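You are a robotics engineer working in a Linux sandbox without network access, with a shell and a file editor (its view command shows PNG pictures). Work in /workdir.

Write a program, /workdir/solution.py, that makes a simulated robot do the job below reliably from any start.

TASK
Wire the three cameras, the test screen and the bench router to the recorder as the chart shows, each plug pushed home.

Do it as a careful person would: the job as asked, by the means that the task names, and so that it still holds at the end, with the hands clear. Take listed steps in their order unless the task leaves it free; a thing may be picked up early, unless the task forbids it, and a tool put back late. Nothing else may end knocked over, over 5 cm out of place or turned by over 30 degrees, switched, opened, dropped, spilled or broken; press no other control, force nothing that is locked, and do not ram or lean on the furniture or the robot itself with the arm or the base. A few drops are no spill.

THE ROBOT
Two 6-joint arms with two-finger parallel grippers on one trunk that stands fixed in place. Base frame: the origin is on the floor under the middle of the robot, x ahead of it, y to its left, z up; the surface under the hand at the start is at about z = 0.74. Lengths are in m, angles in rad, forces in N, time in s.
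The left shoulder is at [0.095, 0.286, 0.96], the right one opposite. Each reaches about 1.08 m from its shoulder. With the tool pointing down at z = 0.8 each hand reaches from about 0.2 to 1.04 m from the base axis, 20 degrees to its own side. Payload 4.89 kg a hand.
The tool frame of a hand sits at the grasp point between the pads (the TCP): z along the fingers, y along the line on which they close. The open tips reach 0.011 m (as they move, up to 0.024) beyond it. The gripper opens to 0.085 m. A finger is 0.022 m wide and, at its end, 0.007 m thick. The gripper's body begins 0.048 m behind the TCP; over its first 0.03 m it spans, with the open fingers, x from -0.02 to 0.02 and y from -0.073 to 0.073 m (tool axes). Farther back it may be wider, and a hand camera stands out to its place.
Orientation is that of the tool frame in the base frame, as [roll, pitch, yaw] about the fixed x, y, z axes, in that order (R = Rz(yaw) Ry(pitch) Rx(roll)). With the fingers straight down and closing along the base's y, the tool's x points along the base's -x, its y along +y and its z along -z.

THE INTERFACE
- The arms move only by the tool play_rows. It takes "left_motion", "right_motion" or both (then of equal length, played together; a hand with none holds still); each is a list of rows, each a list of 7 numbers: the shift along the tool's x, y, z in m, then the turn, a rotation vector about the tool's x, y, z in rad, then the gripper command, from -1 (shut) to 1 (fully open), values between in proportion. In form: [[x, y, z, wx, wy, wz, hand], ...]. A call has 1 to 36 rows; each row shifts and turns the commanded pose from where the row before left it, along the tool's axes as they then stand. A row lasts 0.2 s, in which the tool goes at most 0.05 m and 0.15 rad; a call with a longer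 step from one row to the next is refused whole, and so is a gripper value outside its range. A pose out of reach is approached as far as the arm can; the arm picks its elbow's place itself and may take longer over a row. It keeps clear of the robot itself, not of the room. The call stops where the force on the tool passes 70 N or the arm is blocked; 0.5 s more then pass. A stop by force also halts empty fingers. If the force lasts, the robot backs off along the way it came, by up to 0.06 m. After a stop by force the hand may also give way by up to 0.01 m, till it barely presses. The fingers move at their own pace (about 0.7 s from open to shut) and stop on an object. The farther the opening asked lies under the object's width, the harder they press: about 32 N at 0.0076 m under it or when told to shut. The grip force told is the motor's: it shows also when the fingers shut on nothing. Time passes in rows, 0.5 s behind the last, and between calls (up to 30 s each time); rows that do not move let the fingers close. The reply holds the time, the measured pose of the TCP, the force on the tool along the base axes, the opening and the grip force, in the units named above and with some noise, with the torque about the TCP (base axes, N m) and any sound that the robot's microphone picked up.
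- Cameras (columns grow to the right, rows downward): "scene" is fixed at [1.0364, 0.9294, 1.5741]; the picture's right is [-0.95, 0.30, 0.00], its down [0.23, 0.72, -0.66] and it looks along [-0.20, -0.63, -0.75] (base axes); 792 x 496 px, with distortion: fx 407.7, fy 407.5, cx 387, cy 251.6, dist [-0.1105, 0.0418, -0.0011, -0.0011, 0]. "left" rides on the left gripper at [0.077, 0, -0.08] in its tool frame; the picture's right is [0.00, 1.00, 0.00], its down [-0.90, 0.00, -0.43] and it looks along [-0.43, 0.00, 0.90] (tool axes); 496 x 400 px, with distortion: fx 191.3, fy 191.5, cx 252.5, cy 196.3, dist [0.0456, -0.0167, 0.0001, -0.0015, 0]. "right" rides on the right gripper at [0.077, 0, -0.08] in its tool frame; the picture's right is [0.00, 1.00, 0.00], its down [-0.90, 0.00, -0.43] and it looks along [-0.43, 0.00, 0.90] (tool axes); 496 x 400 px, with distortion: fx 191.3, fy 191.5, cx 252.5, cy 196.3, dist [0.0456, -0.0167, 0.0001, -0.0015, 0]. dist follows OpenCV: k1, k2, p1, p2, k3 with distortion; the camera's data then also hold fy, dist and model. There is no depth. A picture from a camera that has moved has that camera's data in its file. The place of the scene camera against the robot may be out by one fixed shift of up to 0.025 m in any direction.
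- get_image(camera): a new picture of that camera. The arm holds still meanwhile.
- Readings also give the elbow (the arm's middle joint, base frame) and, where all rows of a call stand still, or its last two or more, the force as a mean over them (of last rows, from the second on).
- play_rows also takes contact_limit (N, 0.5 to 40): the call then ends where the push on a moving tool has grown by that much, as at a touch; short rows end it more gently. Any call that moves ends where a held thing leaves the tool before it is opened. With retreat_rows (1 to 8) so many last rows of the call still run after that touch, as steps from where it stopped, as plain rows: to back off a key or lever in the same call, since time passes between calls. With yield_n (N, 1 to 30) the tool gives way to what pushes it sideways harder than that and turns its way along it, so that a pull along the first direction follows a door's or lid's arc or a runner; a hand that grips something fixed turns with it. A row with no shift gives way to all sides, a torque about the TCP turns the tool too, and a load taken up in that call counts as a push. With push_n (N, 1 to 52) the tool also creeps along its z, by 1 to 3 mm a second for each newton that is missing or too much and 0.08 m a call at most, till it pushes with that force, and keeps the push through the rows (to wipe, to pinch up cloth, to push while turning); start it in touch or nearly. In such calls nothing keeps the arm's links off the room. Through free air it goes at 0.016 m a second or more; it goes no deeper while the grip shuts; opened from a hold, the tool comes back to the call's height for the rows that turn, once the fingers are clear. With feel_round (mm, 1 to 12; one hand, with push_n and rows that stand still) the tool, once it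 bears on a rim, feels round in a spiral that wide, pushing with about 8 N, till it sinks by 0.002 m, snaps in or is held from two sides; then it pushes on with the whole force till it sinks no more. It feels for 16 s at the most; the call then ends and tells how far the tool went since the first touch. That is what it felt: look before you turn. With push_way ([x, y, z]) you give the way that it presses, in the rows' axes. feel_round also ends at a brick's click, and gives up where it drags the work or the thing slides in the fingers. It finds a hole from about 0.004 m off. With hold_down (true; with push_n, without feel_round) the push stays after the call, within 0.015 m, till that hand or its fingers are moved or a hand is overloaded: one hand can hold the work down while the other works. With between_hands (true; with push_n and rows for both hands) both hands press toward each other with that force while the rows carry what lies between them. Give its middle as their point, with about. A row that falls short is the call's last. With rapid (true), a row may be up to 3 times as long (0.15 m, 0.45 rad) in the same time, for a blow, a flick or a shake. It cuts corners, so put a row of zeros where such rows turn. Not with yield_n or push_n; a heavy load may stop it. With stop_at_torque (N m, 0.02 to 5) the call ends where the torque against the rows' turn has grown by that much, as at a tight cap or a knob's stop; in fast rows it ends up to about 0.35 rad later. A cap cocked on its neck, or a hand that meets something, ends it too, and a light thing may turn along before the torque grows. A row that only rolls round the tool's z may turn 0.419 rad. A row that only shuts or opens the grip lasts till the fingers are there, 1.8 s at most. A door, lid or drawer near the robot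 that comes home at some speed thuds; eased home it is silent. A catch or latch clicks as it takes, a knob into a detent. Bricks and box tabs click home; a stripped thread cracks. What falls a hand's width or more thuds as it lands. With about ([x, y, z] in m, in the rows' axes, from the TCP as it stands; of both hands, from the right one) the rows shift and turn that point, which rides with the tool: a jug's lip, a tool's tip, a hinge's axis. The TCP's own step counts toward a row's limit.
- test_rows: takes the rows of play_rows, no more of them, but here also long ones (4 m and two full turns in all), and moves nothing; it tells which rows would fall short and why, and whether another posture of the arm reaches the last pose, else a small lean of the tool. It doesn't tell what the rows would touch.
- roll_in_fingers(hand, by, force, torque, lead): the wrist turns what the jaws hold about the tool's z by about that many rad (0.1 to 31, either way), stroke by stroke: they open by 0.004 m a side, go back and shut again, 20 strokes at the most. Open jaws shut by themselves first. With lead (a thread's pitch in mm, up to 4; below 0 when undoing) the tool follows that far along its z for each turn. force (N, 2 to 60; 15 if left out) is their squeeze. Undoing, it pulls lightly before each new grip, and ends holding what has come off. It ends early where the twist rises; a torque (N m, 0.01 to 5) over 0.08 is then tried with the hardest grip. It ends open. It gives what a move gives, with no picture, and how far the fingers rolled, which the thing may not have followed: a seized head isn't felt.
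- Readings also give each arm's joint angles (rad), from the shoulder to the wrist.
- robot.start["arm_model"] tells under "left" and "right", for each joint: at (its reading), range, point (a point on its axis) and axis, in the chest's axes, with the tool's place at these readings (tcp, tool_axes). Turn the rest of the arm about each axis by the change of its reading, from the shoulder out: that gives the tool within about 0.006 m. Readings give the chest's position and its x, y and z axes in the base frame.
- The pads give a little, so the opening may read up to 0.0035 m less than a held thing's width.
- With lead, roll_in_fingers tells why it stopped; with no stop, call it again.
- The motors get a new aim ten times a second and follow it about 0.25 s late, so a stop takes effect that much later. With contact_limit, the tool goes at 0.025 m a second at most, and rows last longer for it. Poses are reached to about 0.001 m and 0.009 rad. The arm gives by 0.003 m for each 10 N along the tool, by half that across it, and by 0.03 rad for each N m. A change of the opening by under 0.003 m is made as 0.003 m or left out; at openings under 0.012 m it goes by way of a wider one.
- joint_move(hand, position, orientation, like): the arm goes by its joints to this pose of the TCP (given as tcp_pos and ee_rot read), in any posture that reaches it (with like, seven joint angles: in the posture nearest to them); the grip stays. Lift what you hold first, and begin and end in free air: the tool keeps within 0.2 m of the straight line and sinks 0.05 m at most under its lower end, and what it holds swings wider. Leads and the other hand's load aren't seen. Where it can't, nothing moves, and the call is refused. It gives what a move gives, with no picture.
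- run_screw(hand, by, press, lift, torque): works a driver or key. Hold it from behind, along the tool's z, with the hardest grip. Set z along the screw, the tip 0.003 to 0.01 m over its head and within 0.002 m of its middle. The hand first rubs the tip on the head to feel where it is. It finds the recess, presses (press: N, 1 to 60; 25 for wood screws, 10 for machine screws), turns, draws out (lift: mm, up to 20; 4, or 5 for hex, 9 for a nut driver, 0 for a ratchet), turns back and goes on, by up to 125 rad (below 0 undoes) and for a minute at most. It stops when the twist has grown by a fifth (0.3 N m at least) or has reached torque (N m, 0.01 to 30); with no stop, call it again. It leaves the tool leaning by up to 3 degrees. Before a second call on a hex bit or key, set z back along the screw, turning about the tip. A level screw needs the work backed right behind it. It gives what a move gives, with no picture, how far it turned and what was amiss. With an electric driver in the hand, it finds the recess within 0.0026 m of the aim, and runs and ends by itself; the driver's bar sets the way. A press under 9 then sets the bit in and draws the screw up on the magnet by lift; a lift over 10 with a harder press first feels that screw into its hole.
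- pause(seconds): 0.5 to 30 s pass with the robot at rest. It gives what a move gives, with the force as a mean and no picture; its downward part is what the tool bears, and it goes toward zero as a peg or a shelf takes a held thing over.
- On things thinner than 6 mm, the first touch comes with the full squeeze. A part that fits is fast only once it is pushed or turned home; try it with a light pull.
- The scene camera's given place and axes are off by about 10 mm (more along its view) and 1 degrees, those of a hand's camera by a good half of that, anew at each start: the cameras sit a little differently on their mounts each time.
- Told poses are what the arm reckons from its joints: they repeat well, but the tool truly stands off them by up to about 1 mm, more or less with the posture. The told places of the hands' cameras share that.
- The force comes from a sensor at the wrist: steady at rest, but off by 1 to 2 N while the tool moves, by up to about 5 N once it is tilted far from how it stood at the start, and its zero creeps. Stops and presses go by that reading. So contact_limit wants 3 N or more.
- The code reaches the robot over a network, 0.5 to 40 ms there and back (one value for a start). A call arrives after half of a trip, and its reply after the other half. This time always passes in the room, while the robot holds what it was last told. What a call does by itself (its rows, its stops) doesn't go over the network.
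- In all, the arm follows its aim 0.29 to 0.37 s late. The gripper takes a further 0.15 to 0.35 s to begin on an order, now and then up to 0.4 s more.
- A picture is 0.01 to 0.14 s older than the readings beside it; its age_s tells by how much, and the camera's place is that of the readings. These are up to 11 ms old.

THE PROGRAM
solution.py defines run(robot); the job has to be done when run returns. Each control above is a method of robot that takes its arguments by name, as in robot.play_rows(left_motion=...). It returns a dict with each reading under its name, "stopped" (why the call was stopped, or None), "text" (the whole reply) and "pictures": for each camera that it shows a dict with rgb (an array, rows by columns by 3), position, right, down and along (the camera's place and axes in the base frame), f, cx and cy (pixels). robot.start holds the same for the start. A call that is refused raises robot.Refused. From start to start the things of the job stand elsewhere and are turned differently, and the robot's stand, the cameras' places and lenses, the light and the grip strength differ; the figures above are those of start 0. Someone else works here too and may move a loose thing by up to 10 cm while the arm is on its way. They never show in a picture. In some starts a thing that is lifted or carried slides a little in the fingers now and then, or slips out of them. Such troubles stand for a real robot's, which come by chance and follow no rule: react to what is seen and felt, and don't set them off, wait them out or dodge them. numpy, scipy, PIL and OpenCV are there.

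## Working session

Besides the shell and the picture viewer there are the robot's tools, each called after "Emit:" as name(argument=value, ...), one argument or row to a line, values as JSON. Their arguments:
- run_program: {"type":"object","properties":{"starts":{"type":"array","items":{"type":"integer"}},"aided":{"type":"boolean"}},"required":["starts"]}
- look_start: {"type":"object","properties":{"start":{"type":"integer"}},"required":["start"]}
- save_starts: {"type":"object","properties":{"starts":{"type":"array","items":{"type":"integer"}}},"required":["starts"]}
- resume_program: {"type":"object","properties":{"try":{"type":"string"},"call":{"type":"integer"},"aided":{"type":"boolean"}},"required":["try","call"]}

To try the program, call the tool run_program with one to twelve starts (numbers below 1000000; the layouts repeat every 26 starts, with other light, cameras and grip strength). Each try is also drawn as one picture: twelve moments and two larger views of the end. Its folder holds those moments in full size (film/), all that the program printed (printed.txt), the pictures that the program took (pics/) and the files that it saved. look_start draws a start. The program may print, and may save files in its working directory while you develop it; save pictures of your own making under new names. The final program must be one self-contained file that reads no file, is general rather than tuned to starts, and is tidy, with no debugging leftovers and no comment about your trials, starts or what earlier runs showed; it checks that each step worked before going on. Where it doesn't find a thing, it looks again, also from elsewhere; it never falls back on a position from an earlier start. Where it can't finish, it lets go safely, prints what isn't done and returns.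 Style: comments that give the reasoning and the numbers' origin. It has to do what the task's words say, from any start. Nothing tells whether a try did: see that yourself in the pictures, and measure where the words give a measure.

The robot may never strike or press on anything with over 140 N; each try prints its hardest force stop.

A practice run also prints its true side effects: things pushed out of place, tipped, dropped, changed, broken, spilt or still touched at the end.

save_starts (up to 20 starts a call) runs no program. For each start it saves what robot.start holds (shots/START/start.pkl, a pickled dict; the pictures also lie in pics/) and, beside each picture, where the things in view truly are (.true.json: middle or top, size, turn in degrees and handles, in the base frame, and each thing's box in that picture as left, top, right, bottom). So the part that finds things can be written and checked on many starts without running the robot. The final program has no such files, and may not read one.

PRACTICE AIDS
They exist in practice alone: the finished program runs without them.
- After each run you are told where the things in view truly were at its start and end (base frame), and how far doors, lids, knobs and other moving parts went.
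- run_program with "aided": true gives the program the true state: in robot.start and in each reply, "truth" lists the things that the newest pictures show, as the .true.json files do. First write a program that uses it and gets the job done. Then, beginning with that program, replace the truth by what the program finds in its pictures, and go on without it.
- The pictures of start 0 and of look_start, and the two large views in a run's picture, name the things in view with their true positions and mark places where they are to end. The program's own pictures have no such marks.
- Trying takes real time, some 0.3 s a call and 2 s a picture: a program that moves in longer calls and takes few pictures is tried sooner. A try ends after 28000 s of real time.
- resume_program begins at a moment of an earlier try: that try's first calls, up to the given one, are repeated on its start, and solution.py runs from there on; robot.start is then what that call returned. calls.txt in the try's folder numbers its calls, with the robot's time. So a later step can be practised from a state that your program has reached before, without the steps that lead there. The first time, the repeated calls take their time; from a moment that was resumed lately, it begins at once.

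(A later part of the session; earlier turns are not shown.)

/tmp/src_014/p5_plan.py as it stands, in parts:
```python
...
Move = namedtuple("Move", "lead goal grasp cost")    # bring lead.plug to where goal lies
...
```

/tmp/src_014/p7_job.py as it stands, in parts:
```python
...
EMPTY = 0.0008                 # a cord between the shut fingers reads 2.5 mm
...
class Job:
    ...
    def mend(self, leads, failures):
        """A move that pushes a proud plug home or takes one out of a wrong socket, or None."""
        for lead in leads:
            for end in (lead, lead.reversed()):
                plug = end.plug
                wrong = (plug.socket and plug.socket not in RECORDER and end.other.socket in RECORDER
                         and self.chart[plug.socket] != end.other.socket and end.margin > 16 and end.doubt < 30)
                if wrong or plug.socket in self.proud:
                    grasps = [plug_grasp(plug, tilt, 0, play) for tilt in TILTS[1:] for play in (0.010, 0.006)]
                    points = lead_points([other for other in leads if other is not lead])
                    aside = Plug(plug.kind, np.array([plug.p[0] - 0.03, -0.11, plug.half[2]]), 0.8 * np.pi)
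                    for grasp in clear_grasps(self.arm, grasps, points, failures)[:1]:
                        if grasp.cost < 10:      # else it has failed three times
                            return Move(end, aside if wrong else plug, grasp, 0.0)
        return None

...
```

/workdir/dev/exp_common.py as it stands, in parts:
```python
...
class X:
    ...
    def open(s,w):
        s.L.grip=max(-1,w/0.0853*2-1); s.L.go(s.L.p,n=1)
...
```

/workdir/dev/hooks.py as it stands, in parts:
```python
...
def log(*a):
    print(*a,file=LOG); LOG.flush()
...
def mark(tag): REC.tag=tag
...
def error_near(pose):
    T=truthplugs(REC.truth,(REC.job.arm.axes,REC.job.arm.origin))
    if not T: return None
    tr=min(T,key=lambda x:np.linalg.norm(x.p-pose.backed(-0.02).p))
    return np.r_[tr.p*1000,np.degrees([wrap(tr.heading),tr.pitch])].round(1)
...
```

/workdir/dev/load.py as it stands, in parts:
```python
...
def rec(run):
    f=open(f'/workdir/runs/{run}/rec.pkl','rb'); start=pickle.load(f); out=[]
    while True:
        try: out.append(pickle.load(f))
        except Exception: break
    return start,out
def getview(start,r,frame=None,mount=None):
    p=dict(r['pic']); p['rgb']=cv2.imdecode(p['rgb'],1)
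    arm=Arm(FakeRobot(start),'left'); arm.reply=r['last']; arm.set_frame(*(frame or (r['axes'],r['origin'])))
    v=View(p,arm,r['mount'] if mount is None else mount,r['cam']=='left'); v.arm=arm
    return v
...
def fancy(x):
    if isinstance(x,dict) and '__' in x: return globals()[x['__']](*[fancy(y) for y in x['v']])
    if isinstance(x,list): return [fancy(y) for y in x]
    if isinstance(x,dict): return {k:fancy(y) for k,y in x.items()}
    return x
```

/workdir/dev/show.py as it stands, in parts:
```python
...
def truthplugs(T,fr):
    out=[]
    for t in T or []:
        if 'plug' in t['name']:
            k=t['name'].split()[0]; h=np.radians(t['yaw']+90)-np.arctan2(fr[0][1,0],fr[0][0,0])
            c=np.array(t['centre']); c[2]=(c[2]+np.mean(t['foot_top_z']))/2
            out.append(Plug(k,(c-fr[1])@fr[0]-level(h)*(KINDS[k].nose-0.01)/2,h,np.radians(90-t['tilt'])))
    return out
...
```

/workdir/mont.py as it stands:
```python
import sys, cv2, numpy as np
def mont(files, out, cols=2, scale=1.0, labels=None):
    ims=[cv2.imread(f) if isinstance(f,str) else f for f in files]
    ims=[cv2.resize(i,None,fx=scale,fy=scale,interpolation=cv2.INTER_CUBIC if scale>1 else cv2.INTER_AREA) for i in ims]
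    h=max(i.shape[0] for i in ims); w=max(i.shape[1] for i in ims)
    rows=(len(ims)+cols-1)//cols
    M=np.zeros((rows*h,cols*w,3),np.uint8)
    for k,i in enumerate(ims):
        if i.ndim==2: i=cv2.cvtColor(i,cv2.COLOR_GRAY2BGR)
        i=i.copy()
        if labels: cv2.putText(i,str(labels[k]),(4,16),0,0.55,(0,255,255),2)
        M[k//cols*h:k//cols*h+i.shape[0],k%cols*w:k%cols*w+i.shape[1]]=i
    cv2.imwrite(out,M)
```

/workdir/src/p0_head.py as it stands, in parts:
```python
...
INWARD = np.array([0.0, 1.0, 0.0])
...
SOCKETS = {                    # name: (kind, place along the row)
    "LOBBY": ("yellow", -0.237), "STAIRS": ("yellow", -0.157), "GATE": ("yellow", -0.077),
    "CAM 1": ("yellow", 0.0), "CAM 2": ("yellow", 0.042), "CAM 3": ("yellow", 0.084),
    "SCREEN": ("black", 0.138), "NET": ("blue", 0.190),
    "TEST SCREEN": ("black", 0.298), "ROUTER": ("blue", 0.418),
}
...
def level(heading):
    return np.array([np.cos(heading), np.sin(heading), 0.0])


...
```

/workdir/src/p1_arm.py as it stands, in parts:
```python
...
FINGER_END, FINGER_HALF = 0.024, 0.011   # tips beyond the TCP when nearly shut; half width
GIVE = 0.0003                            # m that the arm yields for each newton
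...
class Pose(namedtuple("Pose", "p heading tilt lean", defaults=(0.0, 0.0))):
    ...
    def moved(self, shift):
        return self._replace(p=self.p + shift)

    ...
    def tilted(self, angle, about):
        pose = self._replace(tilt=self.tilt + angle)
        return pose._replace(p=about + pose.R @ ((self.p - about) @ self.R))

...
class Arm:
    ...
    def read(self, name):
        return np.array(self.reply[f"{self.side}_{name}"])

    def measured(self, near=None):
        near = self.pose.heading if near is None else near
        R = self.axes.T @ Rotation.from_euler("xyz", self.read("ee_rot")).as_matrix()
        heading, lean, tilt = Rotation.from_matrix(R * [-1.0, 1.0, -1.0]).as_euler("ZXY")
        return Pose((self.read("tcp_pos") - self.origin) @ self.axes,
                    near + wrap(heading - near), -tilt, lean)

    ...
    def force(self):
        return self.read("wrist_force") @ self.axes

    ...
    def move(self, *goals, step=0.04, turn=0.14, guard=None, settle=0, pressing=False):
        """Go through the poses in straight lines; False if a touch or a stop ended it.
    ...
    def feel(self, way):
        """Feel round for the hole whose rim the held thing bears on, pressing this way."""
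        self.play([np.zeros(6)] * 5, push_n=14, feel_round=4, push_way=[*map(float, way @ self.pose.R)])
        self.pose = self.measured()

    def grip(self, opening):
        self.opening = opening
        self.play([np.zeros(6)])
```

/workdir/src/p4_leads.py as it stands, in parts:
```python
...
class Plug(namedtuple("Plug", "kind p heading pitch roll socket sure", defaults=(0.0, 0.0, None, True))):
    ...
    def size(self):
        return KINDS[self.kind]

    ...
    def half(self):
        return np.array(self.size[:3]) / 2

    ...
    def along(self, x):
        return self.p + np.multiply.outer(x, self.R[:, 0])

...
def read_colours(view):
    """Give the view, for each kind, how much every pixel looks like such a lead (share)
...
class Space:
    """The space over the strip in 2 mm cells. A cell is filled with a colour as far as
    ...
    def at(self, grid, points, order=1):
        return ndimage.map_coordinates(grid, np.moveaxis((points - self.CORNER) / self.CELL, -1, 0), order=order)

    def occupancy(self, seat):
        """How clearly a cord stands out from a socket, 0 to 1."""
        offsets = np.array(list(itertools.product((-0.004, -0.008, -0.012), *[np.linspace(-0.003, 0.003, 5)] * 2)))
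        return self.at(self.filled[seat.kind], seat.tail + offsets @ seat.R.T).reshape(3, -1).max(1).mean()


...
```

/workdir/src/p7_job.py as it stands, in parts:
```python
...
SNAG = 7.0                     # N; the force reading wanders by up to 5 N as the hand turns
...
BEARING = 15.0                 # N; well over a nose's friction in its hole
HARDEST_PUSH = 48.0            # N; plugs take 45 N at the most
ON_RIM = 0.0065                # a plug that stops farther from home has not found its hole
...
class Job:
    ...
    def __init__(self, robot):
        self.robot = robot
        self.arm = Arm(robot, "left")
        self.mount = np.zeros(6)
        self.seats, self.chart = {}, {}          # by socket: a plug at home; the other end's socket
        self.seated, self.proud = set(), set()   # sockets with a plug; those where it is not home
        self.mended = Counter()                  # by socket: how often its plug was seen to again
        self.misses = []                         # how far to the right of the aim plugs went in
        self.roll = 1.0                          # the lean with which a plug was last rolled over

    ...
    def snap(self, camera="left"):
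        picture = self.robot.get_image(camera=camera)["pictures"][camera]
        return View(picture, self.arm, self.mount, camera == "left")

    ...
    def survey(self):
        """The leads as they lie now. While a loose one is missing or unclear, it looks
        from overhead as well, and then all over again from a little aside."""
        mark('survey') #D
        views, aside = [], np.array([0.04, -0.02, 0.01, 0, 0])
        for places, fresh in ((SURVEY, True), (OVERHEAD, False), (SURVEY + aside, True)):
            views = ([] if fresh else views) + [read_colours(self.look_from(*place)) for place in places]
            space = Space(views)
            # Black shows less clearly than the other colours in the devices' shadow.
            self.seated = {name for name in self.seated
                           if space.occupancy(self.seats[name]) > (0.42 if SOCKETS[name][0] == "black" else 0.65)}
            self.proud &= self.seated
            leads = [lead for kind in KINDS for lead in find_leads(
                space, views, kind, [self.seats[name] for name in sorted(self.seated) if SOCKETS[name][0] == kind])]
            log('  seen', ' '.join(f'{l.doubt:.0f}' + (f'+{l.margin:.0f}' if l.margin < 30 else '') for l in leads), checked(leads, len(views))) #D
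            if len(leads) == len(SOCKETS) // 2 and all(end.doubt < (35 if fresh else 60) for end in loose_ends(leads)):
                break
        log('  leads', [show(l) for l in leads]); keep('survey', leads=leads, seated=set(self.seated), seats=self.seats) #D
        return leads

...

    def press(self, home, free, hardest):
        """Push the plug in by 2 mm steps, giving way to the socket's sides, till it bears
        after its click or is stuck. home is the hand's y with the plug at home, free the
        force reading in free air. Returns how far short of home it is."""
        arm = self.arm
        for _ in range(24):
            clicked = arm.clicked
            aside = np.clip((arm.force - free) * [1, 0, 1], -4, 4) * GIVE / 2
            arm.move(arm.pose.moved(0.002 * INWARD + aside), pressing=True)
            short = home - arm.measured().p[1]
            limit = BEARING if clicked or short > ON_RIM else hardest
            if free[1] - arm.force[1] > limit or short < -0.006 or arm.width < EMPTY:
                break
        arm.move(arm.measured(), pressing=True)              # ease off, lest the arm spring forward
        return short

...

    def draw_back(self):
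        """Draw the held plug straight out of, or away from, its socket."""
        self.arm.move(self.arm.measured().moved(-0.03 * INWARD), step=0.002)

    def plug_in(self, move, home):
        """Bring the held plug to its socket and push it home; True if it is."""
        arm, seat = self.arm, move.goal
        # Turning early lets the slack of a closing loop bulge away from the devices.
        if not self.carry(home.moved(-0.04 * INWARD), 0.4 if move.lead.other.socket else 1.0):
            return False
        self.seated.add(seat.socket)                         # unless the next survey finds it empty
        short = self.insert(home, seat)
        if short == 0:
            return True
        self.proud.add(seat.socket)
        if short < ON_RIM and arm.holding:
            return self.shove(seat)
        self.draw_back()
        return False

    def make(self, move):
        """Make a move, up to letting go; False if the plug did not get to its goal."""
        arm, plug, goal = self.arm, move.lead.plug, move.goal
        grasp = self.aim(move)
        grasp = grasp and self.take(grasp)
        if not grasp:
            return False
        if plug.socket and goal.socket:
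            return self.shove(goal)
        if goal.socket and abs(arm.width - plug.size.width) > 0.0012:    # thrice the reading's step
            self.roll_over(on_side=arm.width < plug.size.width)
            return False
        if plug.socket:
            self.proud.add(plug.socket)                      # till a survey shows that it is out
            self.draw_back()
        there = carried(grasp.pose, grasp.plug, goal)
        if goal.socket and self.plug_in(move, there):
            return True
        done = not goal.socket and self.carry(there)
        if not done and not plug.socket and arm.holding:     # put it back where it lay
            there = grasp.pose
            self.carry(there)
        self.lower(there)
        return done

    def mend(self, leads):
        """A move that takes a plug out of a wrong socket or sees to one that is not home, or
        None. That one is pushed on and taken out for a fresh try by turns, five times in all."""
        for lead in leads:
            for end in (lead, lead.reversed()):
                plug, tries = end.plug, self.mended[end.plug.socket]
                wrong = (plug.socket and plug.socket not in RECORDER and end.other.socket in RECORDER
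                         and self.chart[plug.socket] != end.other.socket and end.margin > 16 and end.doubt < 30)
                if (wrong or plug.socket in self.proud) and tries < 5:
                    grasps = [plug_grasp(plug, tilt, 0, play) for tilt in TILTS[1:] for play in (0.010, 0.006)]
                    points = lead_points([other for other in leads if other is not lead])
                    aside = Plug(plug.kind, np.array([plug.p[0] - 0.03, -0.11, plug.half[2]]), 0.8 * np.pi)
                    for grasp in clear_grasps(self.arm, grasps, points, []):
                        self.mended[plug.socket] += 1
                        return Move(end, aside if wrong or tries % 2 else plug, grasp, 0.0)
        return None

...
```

```bash
cd /workdir; cat src/p4_leads.py
```

```text
# -------------------------------------------------------------------- finding the leads

class Plug(namedtuple("Plug", "kind p heading pitch roll socket sure", defaults=(0.0, 0.0, None, True))):
    """A plug by the middle of its body; pitch is positive with the nose down. It is not
    sure if it was only inferred from where its cord ends."""

    @property
    def size(self):
        return KINDS[self.kind]

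    @property
    def half(self):
        return np.array(self.size[:3]) / 2

    @property
    def R(self):
        return turned("ZYX", self.heading, self.pitch, self.roll)

    def along(self, x):
        return self.p + np.multiply.outer(x, self.R[:, 0])

    @property
    def tail(self):
        return self.along(-self.half[0] - SLEEVE)

    @property
    def tip(self):
        return self.along(self.half[0] + self.size.nose)

    def gap(self, points):
        """Distance from each point to the body, negative inside it."""
        return box_gap(abs((points - self.p) @ self.R) - self.half)


class Lead(namedtuple("Lead", "plug other cord doubt margin", defaults=(0.0, np.inf))):
    """Two plugs and the line of the cord from the first to the second. doubt tells how
    badly that fits the pictures, margin how much worse any other pairing would fit."""

    def reversed(self):
        return self._replace(plug=self.other, other=self.plug, cord=self.cord[::-1])


def read_colours(view):
    """Give the view, for each kind, how much every pixel looks like such a lead (share)
    and whether that tells anything (telling): black shows only against the bare table."""
    rows, cols = view.grey.shape
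    u, v = np.meshgrid(np.arange(0, cols, 4) + 1.5, np.arange(0, rows, 4) + 1.5)
    spots = view.on_plane(np.stack([u, v], -1), 0.0)
    x, y = spots[..., 0], spots[..., 1]
    room = np.minimum.reduce([y - TABLE_FRONT, 0.1 - y, TABLE_RIGHT - x, x + 0.7])
    for height in (0.0, 0.03, 0.06):
        room = np.minimum(room, device_gap(spots + (view.p - spots) * height / view.p[2]))
    bare = (cv2.resize(room, (cols, rows)) > 0.004) & (view.clear > 0)
    if bare.sum() > 2000:
        view.balance(np.median(view.rgb[bare], 0))
    r, g, b = np.moveaxis(blur(view.colour, 0.6), 2, 0)
    yellow = ramp((np.minimum(r, 1.2 * g) - b) / (r + 0.2), 0.10, 0.40)
    blue = ramp((b - r) / (b + 0.2), 0.10, 0.33)
    # Black is what is much darker than the table, whose own brightness is what is left
    # when dark things are wiped out. A blurred cord is paler, but too thin for a shadow.
    light = np.maximum(np.maximum(r, g), b)
    near, wide = (cv2.morphologyEx(light, cv2.MORPH_CLOSE, shape) for shape in (disc(9), np.ones((45, 45))))
    shade = cv2.resize(0.55 + 0.65 * ramp(device_gap(spots), 0, 0.05), (cols, rows))
    black = np.maximum(ramp(light / np.clip(wide, 0.3, shade), 0.8, 0.35), ramp(light / np.maximum(near, 0.3), 0.88, 0.6))
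    black *= 1 - np.maximum(yellow, blue)
    view.share = {"yellow": yellow, "blue": blue, "black": black.astype(np.float32)}
    view.telling = {"yellow": view.clear, "blue": view.clear, "black": bare.astype(np.float32)}
    return view


def colour_along(view, kind, points):
    """How much of the kind's colour the view shows at those of the points that it sees."""
    pixels = view.pixels(points)
    clear = sample(view.clear, pixels)
    return clear @ sample(cv2.dilate(view.share[kind], disc(3)), pixels) / max(clear.sum(), 1)


class Space:
    """The space over the strip in 2 mm cells. A cell is filled with a colour as far as
    all the views that see it show that colour there."""
    CELL = 0.002
    CORNER = np.array([-0.56, -0.274, 0.0])
    SHAPE = (600, 144, 42)

    def __init__(self, views):
        nx, ny, nz = self.SHAPE
        self.filled = {kind: np.zeros(self.SHAPE, np.float32) for kind in KINDS}
        self.seen = {kind: np.zeros(self.SHAPE, np.uint8) for kind in KINDS}
        # The projection is smooth: work it out for every sixth cell and interpolate.
        xs, ys = ((np.arange(-1, n // 6 + 1) * 6 + 2.5) * self.CELL for n in (nx, ny))
        layers = []
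        for view in views:
            shares = np.dstack([view.share[kind] for kind in KINDS])
            # A lead of another colour in the way is no sign that the cell is empty.
            hidden = np.clip(shares.sum(2, keepdims=True) - shares, 0, 1)
            unlike = (1 - shares) * (1 - 0.4 * hidden) * view.clear[..., None]
            layers.append((view, unlike, np.dstack([view.telling[kind] for kind in KINDS] + [view.clear])))
        for k in range(nz):
            grid = plane_grid(self.CORNER + k * self.CELL * UP, level(0), INWARD, xs, ys)
            doubt, weight = np.zeros((ny, nx, 3), np.float32), np.zeros((ny, nx, 4), np.float32)
            for view, unlike, telling in layers:
                sharp = ramp(np.linalg.norm(grid - view.p, axis=-1), 0.48, 0.36)
                coarse = np.dstack([np.clip(view.pixels(grid), -999, 1999), sharp]).astype(np.float32)
                fine = cv2.resize(coarse, None, fx=6, fy=6)[6:-6, 6:-6]
                pixels, sharp = np.ascontiguousarray(fine[..., :2]), fine[..., 2:]
                weight += cv2.remap(telling, pixels, None, cv2.INTER_LINEAR) * sharp
                doubt += cv2.remap(unlike, pixels, None, cv2.INTER_LINEAR) ** 2 * sharp
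            for n, kind in enumerate(KINDS):
                seen = (weight[..., n] > 0.3) * (1 + (weight[..., 3] > 1.3))
                filled = 1 - np.sqrt(doubt[..., n] / np.maximum(weight[..., n], 0.3))
                self.filled[kind][:, :, k], self.seen[kind][:, :, k] = (filled * (seen > 0)).clip(0).T, seen.T

    def at(self, grid, points, order=1):
        return ndimage.map_coordinates(grid, np.moveaxis((points - self.CORNER) / self.CELL, -1, 0), order=order)

    def occupancy(self, seat):
        """How clearly a cord stands out from a socket, 0 to 1."""
        offsets = np.array(list(itertools.product((-0.004, -0.008, -0.012), *[np.linspace(-0.003, 0.003, 5)] * 2)))
        return self.at(self.filled[seat.kind], seat.tail + offsets @ seat.R.T).reshape(3, -1).max(1).mean()


def outline(plug, view):
    """Points round the plug's body as the view sees it, in the plug's axes, with their
    pixels and outward directions: the hull of the corners, widened by the rounding."""
    rounding = plug.size.rounding
    corners = np.array(list(itertools.product((-1, 1), repeat=3))) * (plug.half - rounding)
    R = plug.R
    eye = (view.p - plug.p) @ R
    hull = cv2.convexHull(view.pixels(plug.p + corners @ R.T).astype(np.float32), returnPoints=False).ravel()
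    points, normals = [], []
    for a, b in zip(corners[hull], corners[np.roll(hull, 1)]):
        normal = unit(np.cross(b - a, a - eye))
        normal *= np.sign(normal @ a)
        line = np.linspace(a, b, int(np.linalg.norm(b - a) / 0.002) + 2) + rounding * normal
        points.append(line)
        normals.append(np.tile(normal, (len(line), 1)))
    points, normals = np.vstack(points), np.vstack(normals)
    # Leave out where the sleeve, of the same colour, crosses the outline.
    sleeve = np.outer(-plug.half[0] - np.linspace(0.002, 0.016, 6), [1, 0, 0])
    apart = np.linalg.norm(np.cross(unit(points - eye)[:, None], sleeve - eye), axis=-1).min(1)
    points, normals = points[apart > 0.0048], normals[apart > 0.0048]
    pixels = view.pixels(plug.p + points @ R.T)
    return points, pixels, unit(view.pixels(plug.p + (points + 0.001 * normals) @ R.T) - pixels)


def find_edges(plug, view, reach):
    """Where the plug's colour ends along each outward direction, within reach (m), and
    at how many places that could have been seen."""
    points, pixels, outward = outline(plug, view)
    scale = view.K[0, 0] / max((plug.p - view.p) @ view.R[:, 2], 0.03)
    steps = np.arange(-int(2 * reach * scale) - 2, int(2 * reach * scale) + 3) / 2

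    def profile(image, offsets):
        return sample(image, pixels[:, None] + outward[:, None] * offsets[..., None])

    tint, share = blur(view.tint[plug.kind], 0.6), view.share[plug.kind]
    drop = profile(tint, steps - 0.7) - profile(tint, steps + 0.7)
    # Of the places where it drops fastest, take the one with the least colour beyond.
    score = (drop * (drop == ndimage.maximum_filter1d(drop, 3))
             * profile(share, steps - 1.5) * (1.3 - profile(share, steps + 2.5)))
    best = np.argmax(score[:, 1:-1], 1) + 1
    a, b, c = (drop[np.arange(len(best)), best + k] for k in (-1, 0, 1))
    offset = (steps[best] + np.clip(summit(a, b, c), -1, 1) / 2)[:, None]
    tells = profile(view.telling[plug.kind], offset + [-1.5, 2]).min(1) > 0.5
    good = tells & (b > 0.05) & (b >= np.maximum(a, c)) & (profile(share, offset - 1.5)[:, 0] > 0.3)
    return points[good], (pixels + outward * offset)[good], outward[good], tells.sum()


def fit_plug(plug, views, reaches=(0.005, 0.003, 0.002)):
    """Refine a plug's pose on its outlines. Returns it and the share of them that fits."""
    views = [view for view in views if np.linalg.norm(view.p - plug.p) < 0.42
             and sample(view.clear, view.pixels(plug.p[None]))[0] > 0.5]
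    for reach in reaches:
        edges = [(view, *find_edges(plug, view, reach)) for view in views]
        if sum(len(edge[1]) for edge in edges) < 15:
            return plug, 0.0
        start = np.r_[plug.p, plug[2:5]]

        def misfit(q):
            R = turned("ZYX", *q[3:])
            off = np.concatenate([((view.pixels(q[:3] + points @ R.T) - found) * outward).sum(1)
                                  for view, points, found, outward, _ in edges])
            # Stray edges count little. Where the views say little the plug lies level
            # on the table, and it is never in it.
            raised = q[2] - plug.half[2] - 0.012 * abs(q[4])
            return np.r_[np.arctan(off), (q - start)[:3] / 0.01, q[4] / 0.08, q[5] / 0.05,
                         np.arctan(raised / 0.001), min(raised, 0) / 0.0003]

        result = least_squares(misfit, start, x_scale=[0.001] * 3 + [0.05] * 3, max_nfev=12)
        plug = Plug(plug.kind, result.x[:3], *result.x[3:], plug.socket)
    return plug, (abs(result.fun[:-7]) < 0.8).sum() / max(sum(edge[-1] for edge in edges), 1)


def fullness(space, kind, centres, heading):
    """How far the colour fills a level plug's body at each centre, and the space round it."""
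    half = KINDS[kind].width / 2
    core = itertools.product(np.linspace(-0.011, 0.011, 5), (0.003 - half, half - 0.003), (-0.003, 0.003))
    shell = [*itertools.product((-0.01, 0, 0.01), (-half - 0.004, half + 0.004), [0.002]),
             *itertools.product((-0.019, 0.019), (0.001 - half, half - 0.001), [0.002])]
    return [space.at(space.filled[kind], centres[:, None] + np.array(list(points)) @ turned("Z", heading).T).mean(1)
            for points in (core, shell)]


def find_plugs(space, views, kind, seated):
    """Loose plugs of a kind as (quality, plug): lumps of the colour thicker than a cord."""
    solid = (space.filled[kind] > 0.55) & (space.seen[kind] == 2)
    labels, _ = ndimage.label(ndimage.uniform_filter(solid.astype(np.float32), 5) > 0.8)
    headings = np.arange(0, np.pi, np.pi / 18)
    found = []
    for k, box in enumerate(ndimage.find_objects(labels)):
        cells = (np.argwhere(labels[box] == k + 1) + [s.start for s in box]) * space.CELL + space.CORNER
        cells = cells[(device_gap(cells) > 0.005) & (cells[:, 2] > 0.005)]
        for plug in seated:
            cells = cells[plug.gap(cells) > 0.005]
        for _ in range(3):                       # plugs that touch make one lump
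            if len(cells) < 8:
                break
            some = cells[::len(cells) // 400 + 1]
            core, shell = np.moveaxis([fullness(space, kind, some, heading) for heading in headings], 1, 0)
            h, c = np.unravel_index(np.argmax(core - 0.5 * shell - 3 * some[:, 2]), core.shape)
            rough = Plug(kind, some[c], headings[h])
            plug, quality = fit_plug(rough, views)
            quality *= fullness(space, kind, plug.p[None], plug.heading)[0][0]
            if quality > 0.3 and device_gap(plug.p) > plug.half[1] - 0.002:
                found.append((quality, plug))
            cells = cells[np.minimum(plug.gap(cells), rough.gap(cells)) > 0.002]
    plugs = []
    for quality, plug in sorted(found, key=lambda item: -item[0]):
        spine = plug.along(np.linspace(-0.01, 0.01, 5))
        if all(other.gap(spine).min() > 0.002 for other in seated + [other for _, other in plugs]):
            plugs.append((quality, plug))
    return plugs


def either_way(space, plug):
    """The plug with its sleeve behind; both ways round if colour shows at both its ends."""
    sleeve = np.array(list(itertools.product((0.018, 0.021, 0.023), (-0.002, 0, 0.002), (0, 0.002))))
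    ways = plug, Plug(plug.kind, plug.p, plug.heading + np.pi, -plug.pitch, -plug.roll)
    shown = [space.at(space.filled[plug.kind], way.p + sleeve * [-1, 1, 1] @ way.R.T).mean() for way in ways]
    return [(way, max(shown) - value) for way, value in zip(ways, shown) if value > max(shown) - 0.25]


CORD_STEP = 0.005


def trace(space, plug, others):
    """Follow a plug's cord by a beam search for the smooth line, as long as a cord, that
    keeps to the colour. Returns (cost, points) for each of the other plugs at which it
    can end, and under None for the best line that ends anywhere."""
    filled, seen = space.filled[plug.kind], space.seen[plug.kind]
    bends = np.array(list(itertools.product((-0.4, -0.2, -0.08, 0, 0.08, 0.2, 0.4), (-0.25, -0.1, 0, 0.1, 0.25))))
    points, angles, cost = plug.tail[None], np.array([[plug.heading + np.pi, plug.pitch]]), np.zeros(1)
    history, ends = [(points, np.zeros(1, int))], {}
    steps = round(CORD_LENGTH / CORD_STEP)

    def path(index):
        line = []
        for layer, parents in reversed(history):
            line.append(layer[index])
            index = parents[index]
        return np.array(line[::-1])

    for n in range(1, steps + 7):
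        parents = np.repeat(np.arange(len(cost)), len(bends))
        angles = (angles[:, None] + bends).reshape(-1, 2)
        points = points[parents]
        steepest = np.arcsin(np.clip((CORD_RADIUS - points[:, 2]) / CORD_STEP, -0.95, 0.95))
        angles[:, 1] = np.clip(angles[:, 1], steepest, 1.25)           # the table bears it
        heading, climb = angles.T
        way = np.c_[np.cos(heading) * np.cos(climb), np.sin(heading) * np.cos(climb), np.sin(climb)]
        points = points + CORD_STEP * way
        unlike = np.where(space.at(seen, points, 0) > 0, 1 - space.at(filled, points), 0.55)
        cost = (cost[:, None] + 7 * (bends ** 2).sum(1)).ravel() + 2 * unlike ** 2 + 2 * points[:, 2]
        order = np.argsort(cost)[:12000]
        cell = np.c_[points[order] / 0.002, heading[order] / 0.15, climb[order] / 0.25]
        _, first = np.unique(np.round(cell).astype(np.int64) @ (1000 ** np.arange(5)), return_index=True)
        order = order[np.sort(first)]
        # Keep only so many in each 12 mm block, lest one cord crowd out a crossing one.
        block = np.floor(points[order] / 0.012).astype(np.int64) @ (1000 ** np.arange(3))
        by_block = np.argsort(block, kind="stable")
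        rank = np.arange(len(block)) - np.searchsorted(block[by_block], block[by_block])
        keep = order[np.sort(by_block[rank < 40])][:500]
        points, angles, cost, way = points[keep], angles[keep], cost[keep], way[keep]
        history.append((points, parents[keep]))
        for key, other in others.items() if n > steps - 8 else ():
            axis, gap = other.R[:, 0], other.tail - points
            beyond = np.clip(gap @ axis, -CORD_STEP, CORD_STEP)
            miss = np.linalg.norm(gap - np.outer(beyond, axis), axis=1)
            total = (cost * steps / n + (miss / 0.003) ** 2 + 8 * (1 - way @ axis)
                     + ((n * CORD_STEP + beyond - CORD_LENGTH) / 0.005) ** 2)
            best = total.argmin()
            if miss[best] < 0.012 and total[best] < ends.get(key, [np.inf])[0]:
                ends[key] = total[best], path(best)
        if n == steps:
            ends[None] = cost[0], path(0)
    return ends


def possible_leads(space, views, kind, seated):
    """Every way to join two plugs of a kind by a cord, by the numbers of those plugs."""
    ends = [(k, plug, 0.0) for k, plug in enumerate(seated)]
    loose = find_plugs(space, views, kind, seated)[:2 * KINDS[kind].leads - len(seated) + 2]
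    for k, (quality, plug) in enumerate(loose, len(seated)):
        ends += [(k, way, 15 * (1 - quality + lack)) for way, lack in either_way(space, plug)]
    traces = [trace(space, plug, {j: other for j, (m, other, _) in enumerate(ends) if m != k})
              for k, plug, _ in ends]
    found = []
    for (k, plug, doubt), traced in zip(ends, traces):
        cost, cord = traced[None]                # a plug must be at its end, though none showed
        way = unit(cord[-1] - cord[-3])
        hidden = Plug(kind, cord[-1] + 0.025 * way + 0.003 * UP, np.arctan2(way[1], way[0]), sure=False)
        found.append(({k}, Lead(plug, hidden, cord, cost + doubt + 30 + 60 * ramp(cord[-1, 2], 0.02, 0.04))))
        for j, (m, other, lack) in enumerate(ends):
            if j in traced:
                found.append(({k, m}, Lead(plug, other, traced[j][1], traced[j][0] + doubt + lack)))
            elif m > k:                          # lost on the way: half a cord from each end
                halves = cord[:len(cord) // 2], traces[j][None][1][len(cord) // 2::-1]
                apart = np.linalg.norm(halves[0][-1] - halves[1][0])
                found.append(({k, m}, Lead(plug, other, np.vstack(halves), 70 + apart / CORD_STEP + doubt + lack)))
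    return {frozenset(key): lead for key, lead in sorted(found, key=lambda item: -item[1].doubt)}


def find_leads(space, views, kind, seated):
    """The leads of a kind, given its seated plugs: of all the possible ones, the set that
    best accounts for the colour seen. Where none makes up the number, one lead fewer."""
    options = possible_leads(space, views, kind, seated)
    cells = np.argwhere((space.filled[kind] > 0.75) & (space.seen[kind] == 2)) * space.CELL + space.CORNER
    cells = cells[device_gap(cells) > 0.012]
    covers = {key: (cKDTree(lead.cord).query(cells)[0] < 0.007) | (lead.plug.gap(cells) < 0.005)
              | (lead.other.gap(cells) < 0.005) for key, lead in options.items()}
    for count in range(KINDS[kind].leads, 0, -1):
        totals = {}
        for choice in itertools.combinations(options, count):
            used = frozenset().union(*choice)
            plugs = [plug for key in choice for plug in options[key][:2]]
            if (len(used) == sum(map(len, choice)) and used >= set(range(len(seated)))
                    and all(a.gap(b.p) > 0.002 for a, b in itertools.permutations(plugs, 2) if not b.sure)):
                # A 5 mm step of cord fills some 15 cells.
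                left_over = (~np.any([covers[key] for key in choice], 0)).sum() / 15
                totals[choice] = left_over + sum(options[key].doubt for key in choice)
        if totals:
            best = min(totals, key=totals.get)
            rivals = [[total for choice, total in totals.items()
                       if any(len(other) == 2 and len(other & key) == 1 for other in choice)] for key in best]
            return [options[key]._replace(margin=min(others, default=np.inf) - totals[best])
                    for key, others in zip(best, rivals)]
    return []
```

```bash
cd /workdir; nproc; free -g | head -2; ls dev; cat dev/t_surveys.py; cat dev/review.py; cat dev/show.py; df -h . | tail -1
```

```text
2
               total        used        free      shared  buff/cache   available
Mem:               3           0           3           0           0           3
base0.py
cal0.py
exp1.py
exp2.py
exp3.py
exp4.py
exp5.py
exp_common.py
face0.py
geo1.py
geo2.py
hooks.py
load.py
main_collect.py
mkresume.py
review.py
show.py
t_cal.py
t_chart.py
t_close.py
t_crop.py
t_dims.py
t_drape.py
t_force.py
t_layouts.py
t_leads.py
t_plan.py
t_roll.py
t_seat.py
t_starts.py
t_stats.py
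t_strip.py
t_surveys.py
zoom.py
import os; os.environ['OMP_NUM_THREADS']='1'; os.environ['OPENBLAS_NUM_THREADS']='1'
exec(open('/workdir/dev/load.py').read())
cv2.setNumThreads(1)
from multiprocessing import Pool
def surveys(run):
    start,R=rec(run); cur=[]; out=[]
    for r in R:
        if r.get('tag')=='survey': cur.append(r)
        elif r.get('note')=='survey': out.append((cur,r)); cur=[]
    return start,out
def one(arg):
    run,_,which=arg.partition(':'); start,S=surveys(run); out=[]
    for n in [int(a) for a in which.split(',') if a] or range(len(S)):
        C,r=S[n]; t=time.time(); views=[read_colours(getview(start,c)) for c in C]; sp=Space(views); seats=fancy(r['seats'])
        s=f'{run}:{n}'; leads=[]
        for kind in KINDS:
            L=find_leads(sp,views,kind,[seats[k] for k in r['seated'] if SOCKETS[k][0]==kind]); leads+=L
            s+=f' | {kind[:3]} '+' '.join(f'{l.doubt:.0f}'+(f'+{l.margin:.0f}' if l.margin<60 else '') for l in L)
        out.append(s+' '+audit(leads,[c['truth'] for c in C],(r['axes'],r['origin']))+f' {time.time()-t:.0f}s')
    return '\n'.join(out)
if __name__=='__main__':
    with Pool(2) as p:
        for o in p.imap(one,sys.argv[1:]): print(o,flush=True)
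exec(open('/workdir/dev/load.py').read())
run=sys.argv[1]; pick=[int(a) for a in sys.argv[2:]]
start,R=rec(run); ims=[]; cur=[]; n=-1
res=0.00075 if 0<len(pick)<=4 else 0.0015
for i,r in enumerate(R):
    if r.get('tag')=='survey': cur.append(r)
    elif r.get('note')=='survey':
        n+=1
        if not pick or n in pick:
            im,to=ortho([getview(start,c) for c in cur],res); drawleads(im,to,fancy(r['leads']))
            if i+1<len(R) and R[i+1].get('note')=='move':
                m=fancy(R[i+1]['move']); cv2.arrowedLine(im,tuple(map(int,to(m.lead.plug.p))),tuple(map(int,to(m.goal.p))),(0,0,0),1,cv2.LINE_AA,4)
            cv2.putText(im,f"{n} c{r['call']}",(5,15),0,0.5,(0,0,200),1); ims.append(im)
        cur=[]
mont(ims,'/workdir/v/a.png',1 if res<0.001 else 2)
def show(x):
    if isinstance(x,Lead): return show(x.plug)+'~'+show(x.other)
    if x.socket: return x.socket
    return f'{x.kind[:3]}({x.p[0]*1000:.0f},{x.p[1]*1000:.0f},{x.p[2]*1000:.0f} h{np.degrees(wrap(x.heading-FACING)+FACING):.0f} p{np.degrees(x.pitch):.0f})'
def truthplugs(T,fr):
    out=[]
    for t in T or []:
        if 'plug' in t['name']:
            k=t['name'].split()[0]; h=np.radians(t['yaw']+90)-np.arctan2(fr[0][1,0],fr[0][0,0])
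            c=np.array(t['centre']); c[2]=(c[2]+np.mean(t['foot_top_z']))/2
            out.append(Plug(k,(c-fr[1])@fr[0]-level(h)*(KINDS[k].nose-0.01)/2,h,np.radians(90-t['tilt'])))
    return out
def audit(leads,truths,fr):
    T=sum([truthplugs(t,fr) for t in truths],[]); s=''
    if not T: return s
    pairs=[truthplugs(t[i+1:i+3],fr) for t in truths if t for i in range(len(t)-2) if t[i]['name']=='yellow video lead' and t[i+1]['name']==t[i+2]['name']=='yellow video plug' and sum(x['name']=='yellow video lead' for x in t)==3]
    for l in leads:
        for p in l[:2]:
            tr=min((x for x in T if x.kind==p.kind),key=lambda x:np.linalg.norm(x.p-p.p),default=p)
            e=np.r_[(p.p-tr.p)*1000,np.degrees(wrap(p.heading-tr.heading))]
            s+=(' OFF '+show(p)+str(e.round()) if abs(e[:3]).max()>4 or abs(e[3])>10 else '')
        for a,b in pairs if l.plug.kind=='yellow' else []:
            hits=sum(np.linalg.norm(p.p-q.p)<0.008 for p in l[:2] for q in (a,b))
            if hits==1: s+=' MISPAIR '+show(l); break
    return s
/dev/vda        252G  7.6G   74G  10% /
```

```bash
cd /workdir; cat > dev/t_occ2.py <<'E'
import os; os.environ['OMP_NUM_THREADS']='1'; os.environ['OPENBLAS_NUM_THREADS']='1'
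exec(open('/workdir/dev/load.py').read())
cv2.setNumThreads(1)
from multiprocessing import Pool
import glob
Space.CORNER=np.array([-0.272,-0.072,0.026]); Space.SHAPE=(360,36,15)
def one(run):
    start,R=rec(run); cur=[]; out=[]; n=0
    for r in R:
        if r.get('tag')=='survey': cur.append(r)
        elif r.get('note')=='survey':
            C=cur[:8]; views=[read_colours(getview(start,c)) for c in C]; sp=Space(views); seats=fancy(r['seats'])
            T=sum([truthplugs(c['truth'],(r['axes'],r['origin'])) for c in cur],[])
            for k,s in seats.items():
                d=min([np.linalg.norm(t.p-s.p) for t in T if t.kind==s.kind]+[1])
                off=np.array(list(itertools.product(np.arange(-0.012,0.0241,0.004),*[np.linspace(-0.003,0.003,5)]*2)))
                prof=sp.at(sp.filled[s.kind],s.tail+off@s.R.T).reshape(10,-1).max(1)
                out.append((run,n,k,s.kind,d,prof,k in r['seated']))
            cur=[]; n+=1
    return out
if __name__=='__main__':
    runs=[f.split('/')[-1] for p in sys.argv[1:] for f in sorted(glob.glob(f'/workdir/runs/{p}*'))]
    with Pool(2) as p: O=sum(p.map(one,runs,1),[])
    pickle.dump(O,open('/tmp/occ.pkl','wb'))
E
time python dev/t_occ2.py 011 013 014 019 020
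```

```text
real	4m13.057s
user	7m37.010s
sys	0m3.792s
```

```bash
cd /workdir; cat > /tmp/o.py <<'E'
import pickle,numpy as np
np.set_printoptions(precision=2,suppress=True,linewidth=200)
O=pickle.load(open('/tmp/occ.pkl','rb'))
for kind in('yellow','black','blue'):
    I=[o for o in O if o[3]==kind and (o[4]<0.009 or o[6])]; E=[o for o in O if o[3]==kind and o[4]>=0.009 and not o[6]]
    A=np.array([o[5] for o in I]); B=np.array([o[5] for o in E])
    print(kind,len(I),len(E)); print(' in  min',A.min(0)); print(' in  1%',np.percentile(A,1,0)); print(' out 99%',np.percentile(B,99,0)); print(' out max',B.max(0))
    for a,b in((0,3),(1,4),(2,5),(2,6),(3,7),(0,6),(1,6),(2,8),(4,8),(0,10)):
        x=A[:,a:b].mean(1); y=B[:,a:b].mean(1); print('  ',a,b,'in',np.sort(x)[:3],'out',np.sort(y)[-3:])
E
python /tmp/o.py
```

```text
yellow 1326 2082
 in  min [0.08 0.27 0.72 0.9  0.96 0.99 1.   1.   1.   1.  ]
 in  1% [0.52 0.71 0.9  0.98 1.   1.   1.   1.   1.   1.  ]
 out 99% [0.52 0.38 0.34 0.32 0.28 0.24 0.24 0.3  0.45 0.5 ]
 out max [0.65 0.65 0.65 0.63 0.48 0.36 0.32 0.52 0.5  0.55]
   0 3 in [0.4  0.45 0.47] out [0.53 0.53 0.57]
   1 4 in [0.7  0.73 0.76] out [0.56 0.57 0.57]
   2 5 in [0.89 0.92 0.93] out [0.39 0.41 0.5 ]
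   2 6 in [0.92 0.94 0.95] out [0.35 0.36 0.41]
   3 7 in [0.97 0.98 0.98] out [0.32 0.34 0.34]
   0 6 in [0.7  0.73 0.74] out [0.39 0.4  0.4 ]
   1 6 in [0.82 0.84 0.86] out [0.41 0.41 0.42]
   2 8 in [0.94 0.96 0.96] out [0.31 0.32 0.33]
   4 8 in [0.99 0.99 0.99] out [0.29 0.34 0.34]
   0 10 in [0.82 0.84 0.84] out [0.36 0.38 0.38]
black 435 701
 in  min [0.57 0.57 0.61 0.66 0.74 0.72 0.75 0.2  0.   0.  ]
 in  1% [0.59 0.63 0.64 0.69 0.77 0.75 0.77 0.24 0.   0.  ]
 out 99% [0.31 0.29 0.31 0.29 0.3  0.34 0.58 0.75 0.04 0.37]
 out max [0.4  0.41 0.61 0.48 0.42 0.44 0.96 0.89 0.26 0.5 ]
   0 3 in [0.59 0.62 0.63] out [0.32 0.34 0.4 ]
   1 4 in [0.65 0.66 0.66] out [0.35 0.37 0.45]
   2 5 in [0.7  0.71 0.72] out [0.4  0.42 0.48]
   2 6 in [0.71 0.73 0.73] out [0.39 0.41 0.43]
   3 7 in [0.74 0.75 0.76] out [0.41 0.42 0.44]
   0 6 in [0.68 0.7  0.7 ] out [0.33 0.34 0.36]
   1 6 in [0.7  0.71 0.72] out [0.36 0.38 0.4 ]
   2 8 in [0.64 0.66 0.66] out [0.45 0.45 0.46]
   4 8 in [0.63 0.63 0.63] out [0.55 0.56 0.57]
   0 10 in [0.51 0.53 0.53] out [0.36 0.37 0.37]
blue 427 709
 in  min [0.92 0.91 0.93 0.99 1.   1.   1.   1.   1.   1.  ]
 in  1% [0.93 0.93 0.95 0.99 1.   1.   1.   1.   1.   1.  ]
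 out 99% [0.27 0.26 0.2  0.2  0.19 0.18 0.23 0.27 0.36 0.41]
 out max [0.37 0.36 0.34 0.3  0.31 0.28 0.37 0.3  0.39 0.44]
   0 3 in [0.94 0.94 0.94] out [0.3  0.33 0.34]
   1 4 in [0.95 0.95 0.96] out [0.29 0.29 0.3 ]
   2 5 in [0.98 0.98 0.98] out [0.22 0.23 0.3 ]
   2 6 in [0.98 0.98 0.98] out [0.2  0.22 0.29]
   3 7 in [1. 1. 1.] out [0.25 0.25 0.29]
   0 6 in [0.97 0.97 0.97] out [0.25 0.25 0.3 ]
   1 6 in [0.97 0.97 0.97] out [0.23 0.24 0.29]
   2 8 in [0.99 0.99 0.99] out [0.24 0.24 0.28]
   4 8 in [1. 1. 1.] out [0.28 0.28 0.28]
   0 10 in [0.98 0.98 0.98] out [0.26 0.26 0.29]
```

```bash
cd /workdir; python - <<'E'
import re
p='src/p4_leads.py'; s=open(p).read()
s=s.replace('''        """How clearly a cord stands out from a socket, 0 to 1."""
        offsets = np.array(list(itertools.product((-0.004, -0.008, -0.012), *[np.linspace(-0.003, 0.003, 5)] * 2)))
        return self.at(self.filled[seat.kind], seat.tail + offsets @ seat.R.T).reshape(3, -1).max(1).mean()
''','''        """How clearly a plug's sleeve stands out from a socket, 0 to 1."""
        across = np.linspace(-0.003, 0.003, 5)
        offsets = np.array(list(itertools.product((-0.004, 0, 0.004, 0.008), across, across)))
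        return self.at(self.filled[seat.kind], seat.tail + offsets @ seat.R.T).reshape(4, -1).max(1).mean()
''')
open(p,'w').write(s)
p='src/p7_job.py'; s=open(p).read()
s=s.replace('''            # Black shows less clearly than the other colours in the devices' shadow.
            self.seated = {name for name in self.seated
                           if space.occupancy(self.seats[name]) > (0.42 if SOCKETS[name][0] == "black" else 0.65)}
''','''            self.seated = {name for name in self.seated if space.occupancy(self.seats[name]) > 0.55}
''')
a=s.index('    def press(self'); b=s.index('    def draw_back')
s=s[:a]+'''    def press(self, home, free, hardest, give=GIVE / 2):
        """Push the plug in by 2 mm steps, giving way to the socket's sides, till it bears
        after its click or is stuck. home is the hand's y with the plug at home, free the
        force reading in free air. Returns how far short of home it is."""
        arm = self.arm
        for _ in range(24):
            clicked = arm.clicked
            aside = np.clip((arm.force - free) * [1, 0, 1], -4, 4) * give
            arm.move(arm.pose.moved(0.002 * INWARD + aside), pressing=True)
            short = home - arm.measured().p[1]
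            limit = BEARING if clicked or short > ON_RIM else hardest
            if free[1] - arm.force[1] > limit or short < -0.006 or arm.width < EMPTY:
                break
        arm.move(arm.measured(), pressing=True)              # ease off, lest the arm spring forward
        return short

    def insert(self, home, seat):
        """Push the held plug home. Returns how far short it is: 0 once it has clicked."""
        arm = self.arm
        # The push tips a plug's nose down, which jams it, so it starts 2 degrees up.
        home = home.tilted(np.radians(2), seat.tip)
        home = home.tilted(np.radians(TEST['tilts'].pop(0)), seat.tip) if TEST.get('tilts') else home #D
        front = home.moved([np.median(self.misses or 0), -0.019, 0])     # the longest nose is 13 mm
        if not arm.move(front.moved(-0.01 * INWARD), front, guard=SNAG, settle=1):
            return np.inf
        arm.move(front, settle=2)
        mark('front'); self.snap(); log('  front', error_near(front)) #D
        free, arm.clicked, depth = arm.force, False, home.p[1]
        # A plug slides in the fingers once the push is about as hard as their grip.
        hardest = 0.8 * arm.read("grasp_force")
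        hardest = TEST.get('hardest', hardest) #D
        short = self.press(depth, free, hardest)
        if not arm.clicked and short > ON_RIM and arm.holding:
            arm.feel(INWARD)
            short = self.press(depth, free, hardest)
        # If it sticks part way in, it may sit askew in the fingers: rock it, ending level.
        for angle in np.radians([6, -12, 4]):
            if not arm.clicked and abs(short) < ON_RIM and arm.holding:
                log('  rock', np.degrees(angle).round()) #D
                rocked = arm.pose.tilted(angle, seat.along(seat.half[0]))
                depth += rocked.p[1] - arm.pose.p[1]
                arm.move(rocked, turn=0.04)
                short = self.press(depth, free, hardest)
        if arm.clicked:
            self.misses.append(arm.pose.p[0] - home.p[0])
        return 0.0 if arm.clicked else max(abs(short), 0.001)

    def shove(self, seat):
        """Take a plug that is part way in by its sleeve, where the fingers can slide only as
        far as its shoulders, and push harder. True if it clicks."""
        arm = self.arm
        arm.grip(seat.size.width + 0.008)
        pose = arm.measured()
        shoulder = np.array([pose.p[0], *seat.along(-seat.half[0] - 0.003)[1:]])
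        home = pose._replace(p=shoulder - pose.R @ [-FINGER_HALF, 0, FINGER_END])
        arm.move(home.moved(-(ON_RIM - 0.001) * INWARD), step=0.01, settle=2)
        free, arm.clicked = arm.force, False
        arm.grip(0.0)
        self.press(home.p[1], free, HARDEST_PUSH, give=0.0)  # pushed from behind, it would buckle
        log('  shove', round(home.p[1] - arm.pose.p[1], 4), arm.clicked) #D
        arm.grip(max(arm.width + 0.008, 0.013))
        return arm.clicked

'''+s[b:]
s=s.replace('''        short = self.insert(home, seat)
        if short == 0:
            return True
        self.proud.add(seat.socket)
        if short < ON_RIM and arm.holding:
            return self.shove(seat)
        self.draw_back()
        return False
''','''        short = self.insert(home, seat)
        if short == 0 or short < ON_RIM and arm.holding and self.shove(seat):
            return True
        self.proud.add(seat.socket)
        if arm.holding:
            self.draw_back()
        return False
''')
s=s.replace('''        if plug.socket and goal.socket:
            return self.shove(goal)
''','')
s=s.replace('''        """A move that takes a plug out of a wrong socket or sees to one that is not home, or
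        None. That one is pushed on and taken out for a fresh try by turns, five times in all."""''','''        """A move that takes a plug out of a wrong socket, or out of one where it is not home,
        for a fresh try; None if there is no such plug with tries left."""''')
s=s.replace('''                plug, tries = end.plug, self.mended[end.plug.socket]
''','''                plug = end.plug
''')
s=s.replace("and tries < 5:","and self.mended[plug.socket] < 4:")
s=s.replace("Move(end, aside if wrong or tries % 2 else plug, grasp, 0.0)","Move(end, aside, grasp, 0.0)")
s=s.replace("how often its plug was seen to again","how often its plug was taken out again")
open(p,'w').write(s)
E
sed -i "s/TEST\['tilts'\]=.*/TEST['tilts']=[-8,6,-8,0,-9,8,0,7]/" dev/exp5.py; ./build.sh dev/exp5.py
```

```text
1712 solution.py
```

Emit:
resume_program(
  try="019_start1038",
  call=231,
  aided=true,
)

```text
start 1038: the program ran to its end; ended at 1571 s after 743 calls; force stops 0; side effects: none; picture: runs/021_start1038/film.png
truly, at the start (base frame, m): yellow video lead middle [0.934, 0.564, 0.744]; yellow video plug middle [1.09, 0.69, 0.746], turned -52.0 degrees; yellow video plug middle [0.772, 0.449, 0.746], turned 125.0 degrees; yellow video lead middle [0.882, 0.543, 0.743]; yellow video plug middle [0.999, 0.704, 0.746], turned -37.0 degrees; yellow video plug middle [0.763, 0.384, 0.746], turned 140.0 degrees; yellow video lead middle [0.735, 0.267, 0.743]; yellow video plug middle [0.875, 0.404, 0.746], turned -49.0 degrees; yellow video plug middle [0.581, 0.15, 0.746], turned 117.0 degrees; black screen lead middle [0.648, 0.165, 0.745]; black screen plug middle [0.781, 0.312, 0.746], turned -40.0 degrees; black screen plug middle [0.504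, 0.03, 0.746], turned 131.0 degrees; blue network lead middle [0.517, 0.2, 0.743]; blue network plug middle [0.658, 0.346, 0.746], turned -44.0 degrees; blue network plug middle [0.377, 0.054, 0.746], turned 136.0 degrees; caddy leaflet middle [0.828, -0.199, 0.873], turned 45.0 degrees
truly, at the end (base frame, m): yellow video lead middle [0.863, 0.464, 0.767]; yellow video plug middle [1.014, 0.506, 0.78], turned -135.0 degrees; yellow video plug middle [0.817, 0.309, 0.779], turned -136.0 degrees; yellow video lead middle [0.82, 0.453, 0.761]; yellow video plug middle [0.902, 0.394, 0.78], turned -137.0 degrees; yellow video plug middle [0.847, 0.338, 0.78], turned -135.0 degrees; yellow video lead middle [0.816, 0.431, 0.762]; yellow video plug middle [0.958, 0.449, 0.78], turned -135.0 degrees; yellow video plug middle [0.787, 0.279, 0.78], turned -135.0 degrees; black screen lead middle [0.629, 0.262, 0.76]; black screen plug middle [0.749, 0.241, 0.78], turned -136.0 degrees; black screen plug middle [0.636, 0.128, 0.78], turned -135.0 degrees; blue network lead middle [0.573, 0.192, 0.763]; blue network plug middle [0.714, 0.202, 0.78], turned -134.0 degrees; blue network plug middle [0.553, 0.041, 0.779], turned -135.0 degrees; sample lamp middle [1.333, 0.562, 0.888], turned -135.0 degrees
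```

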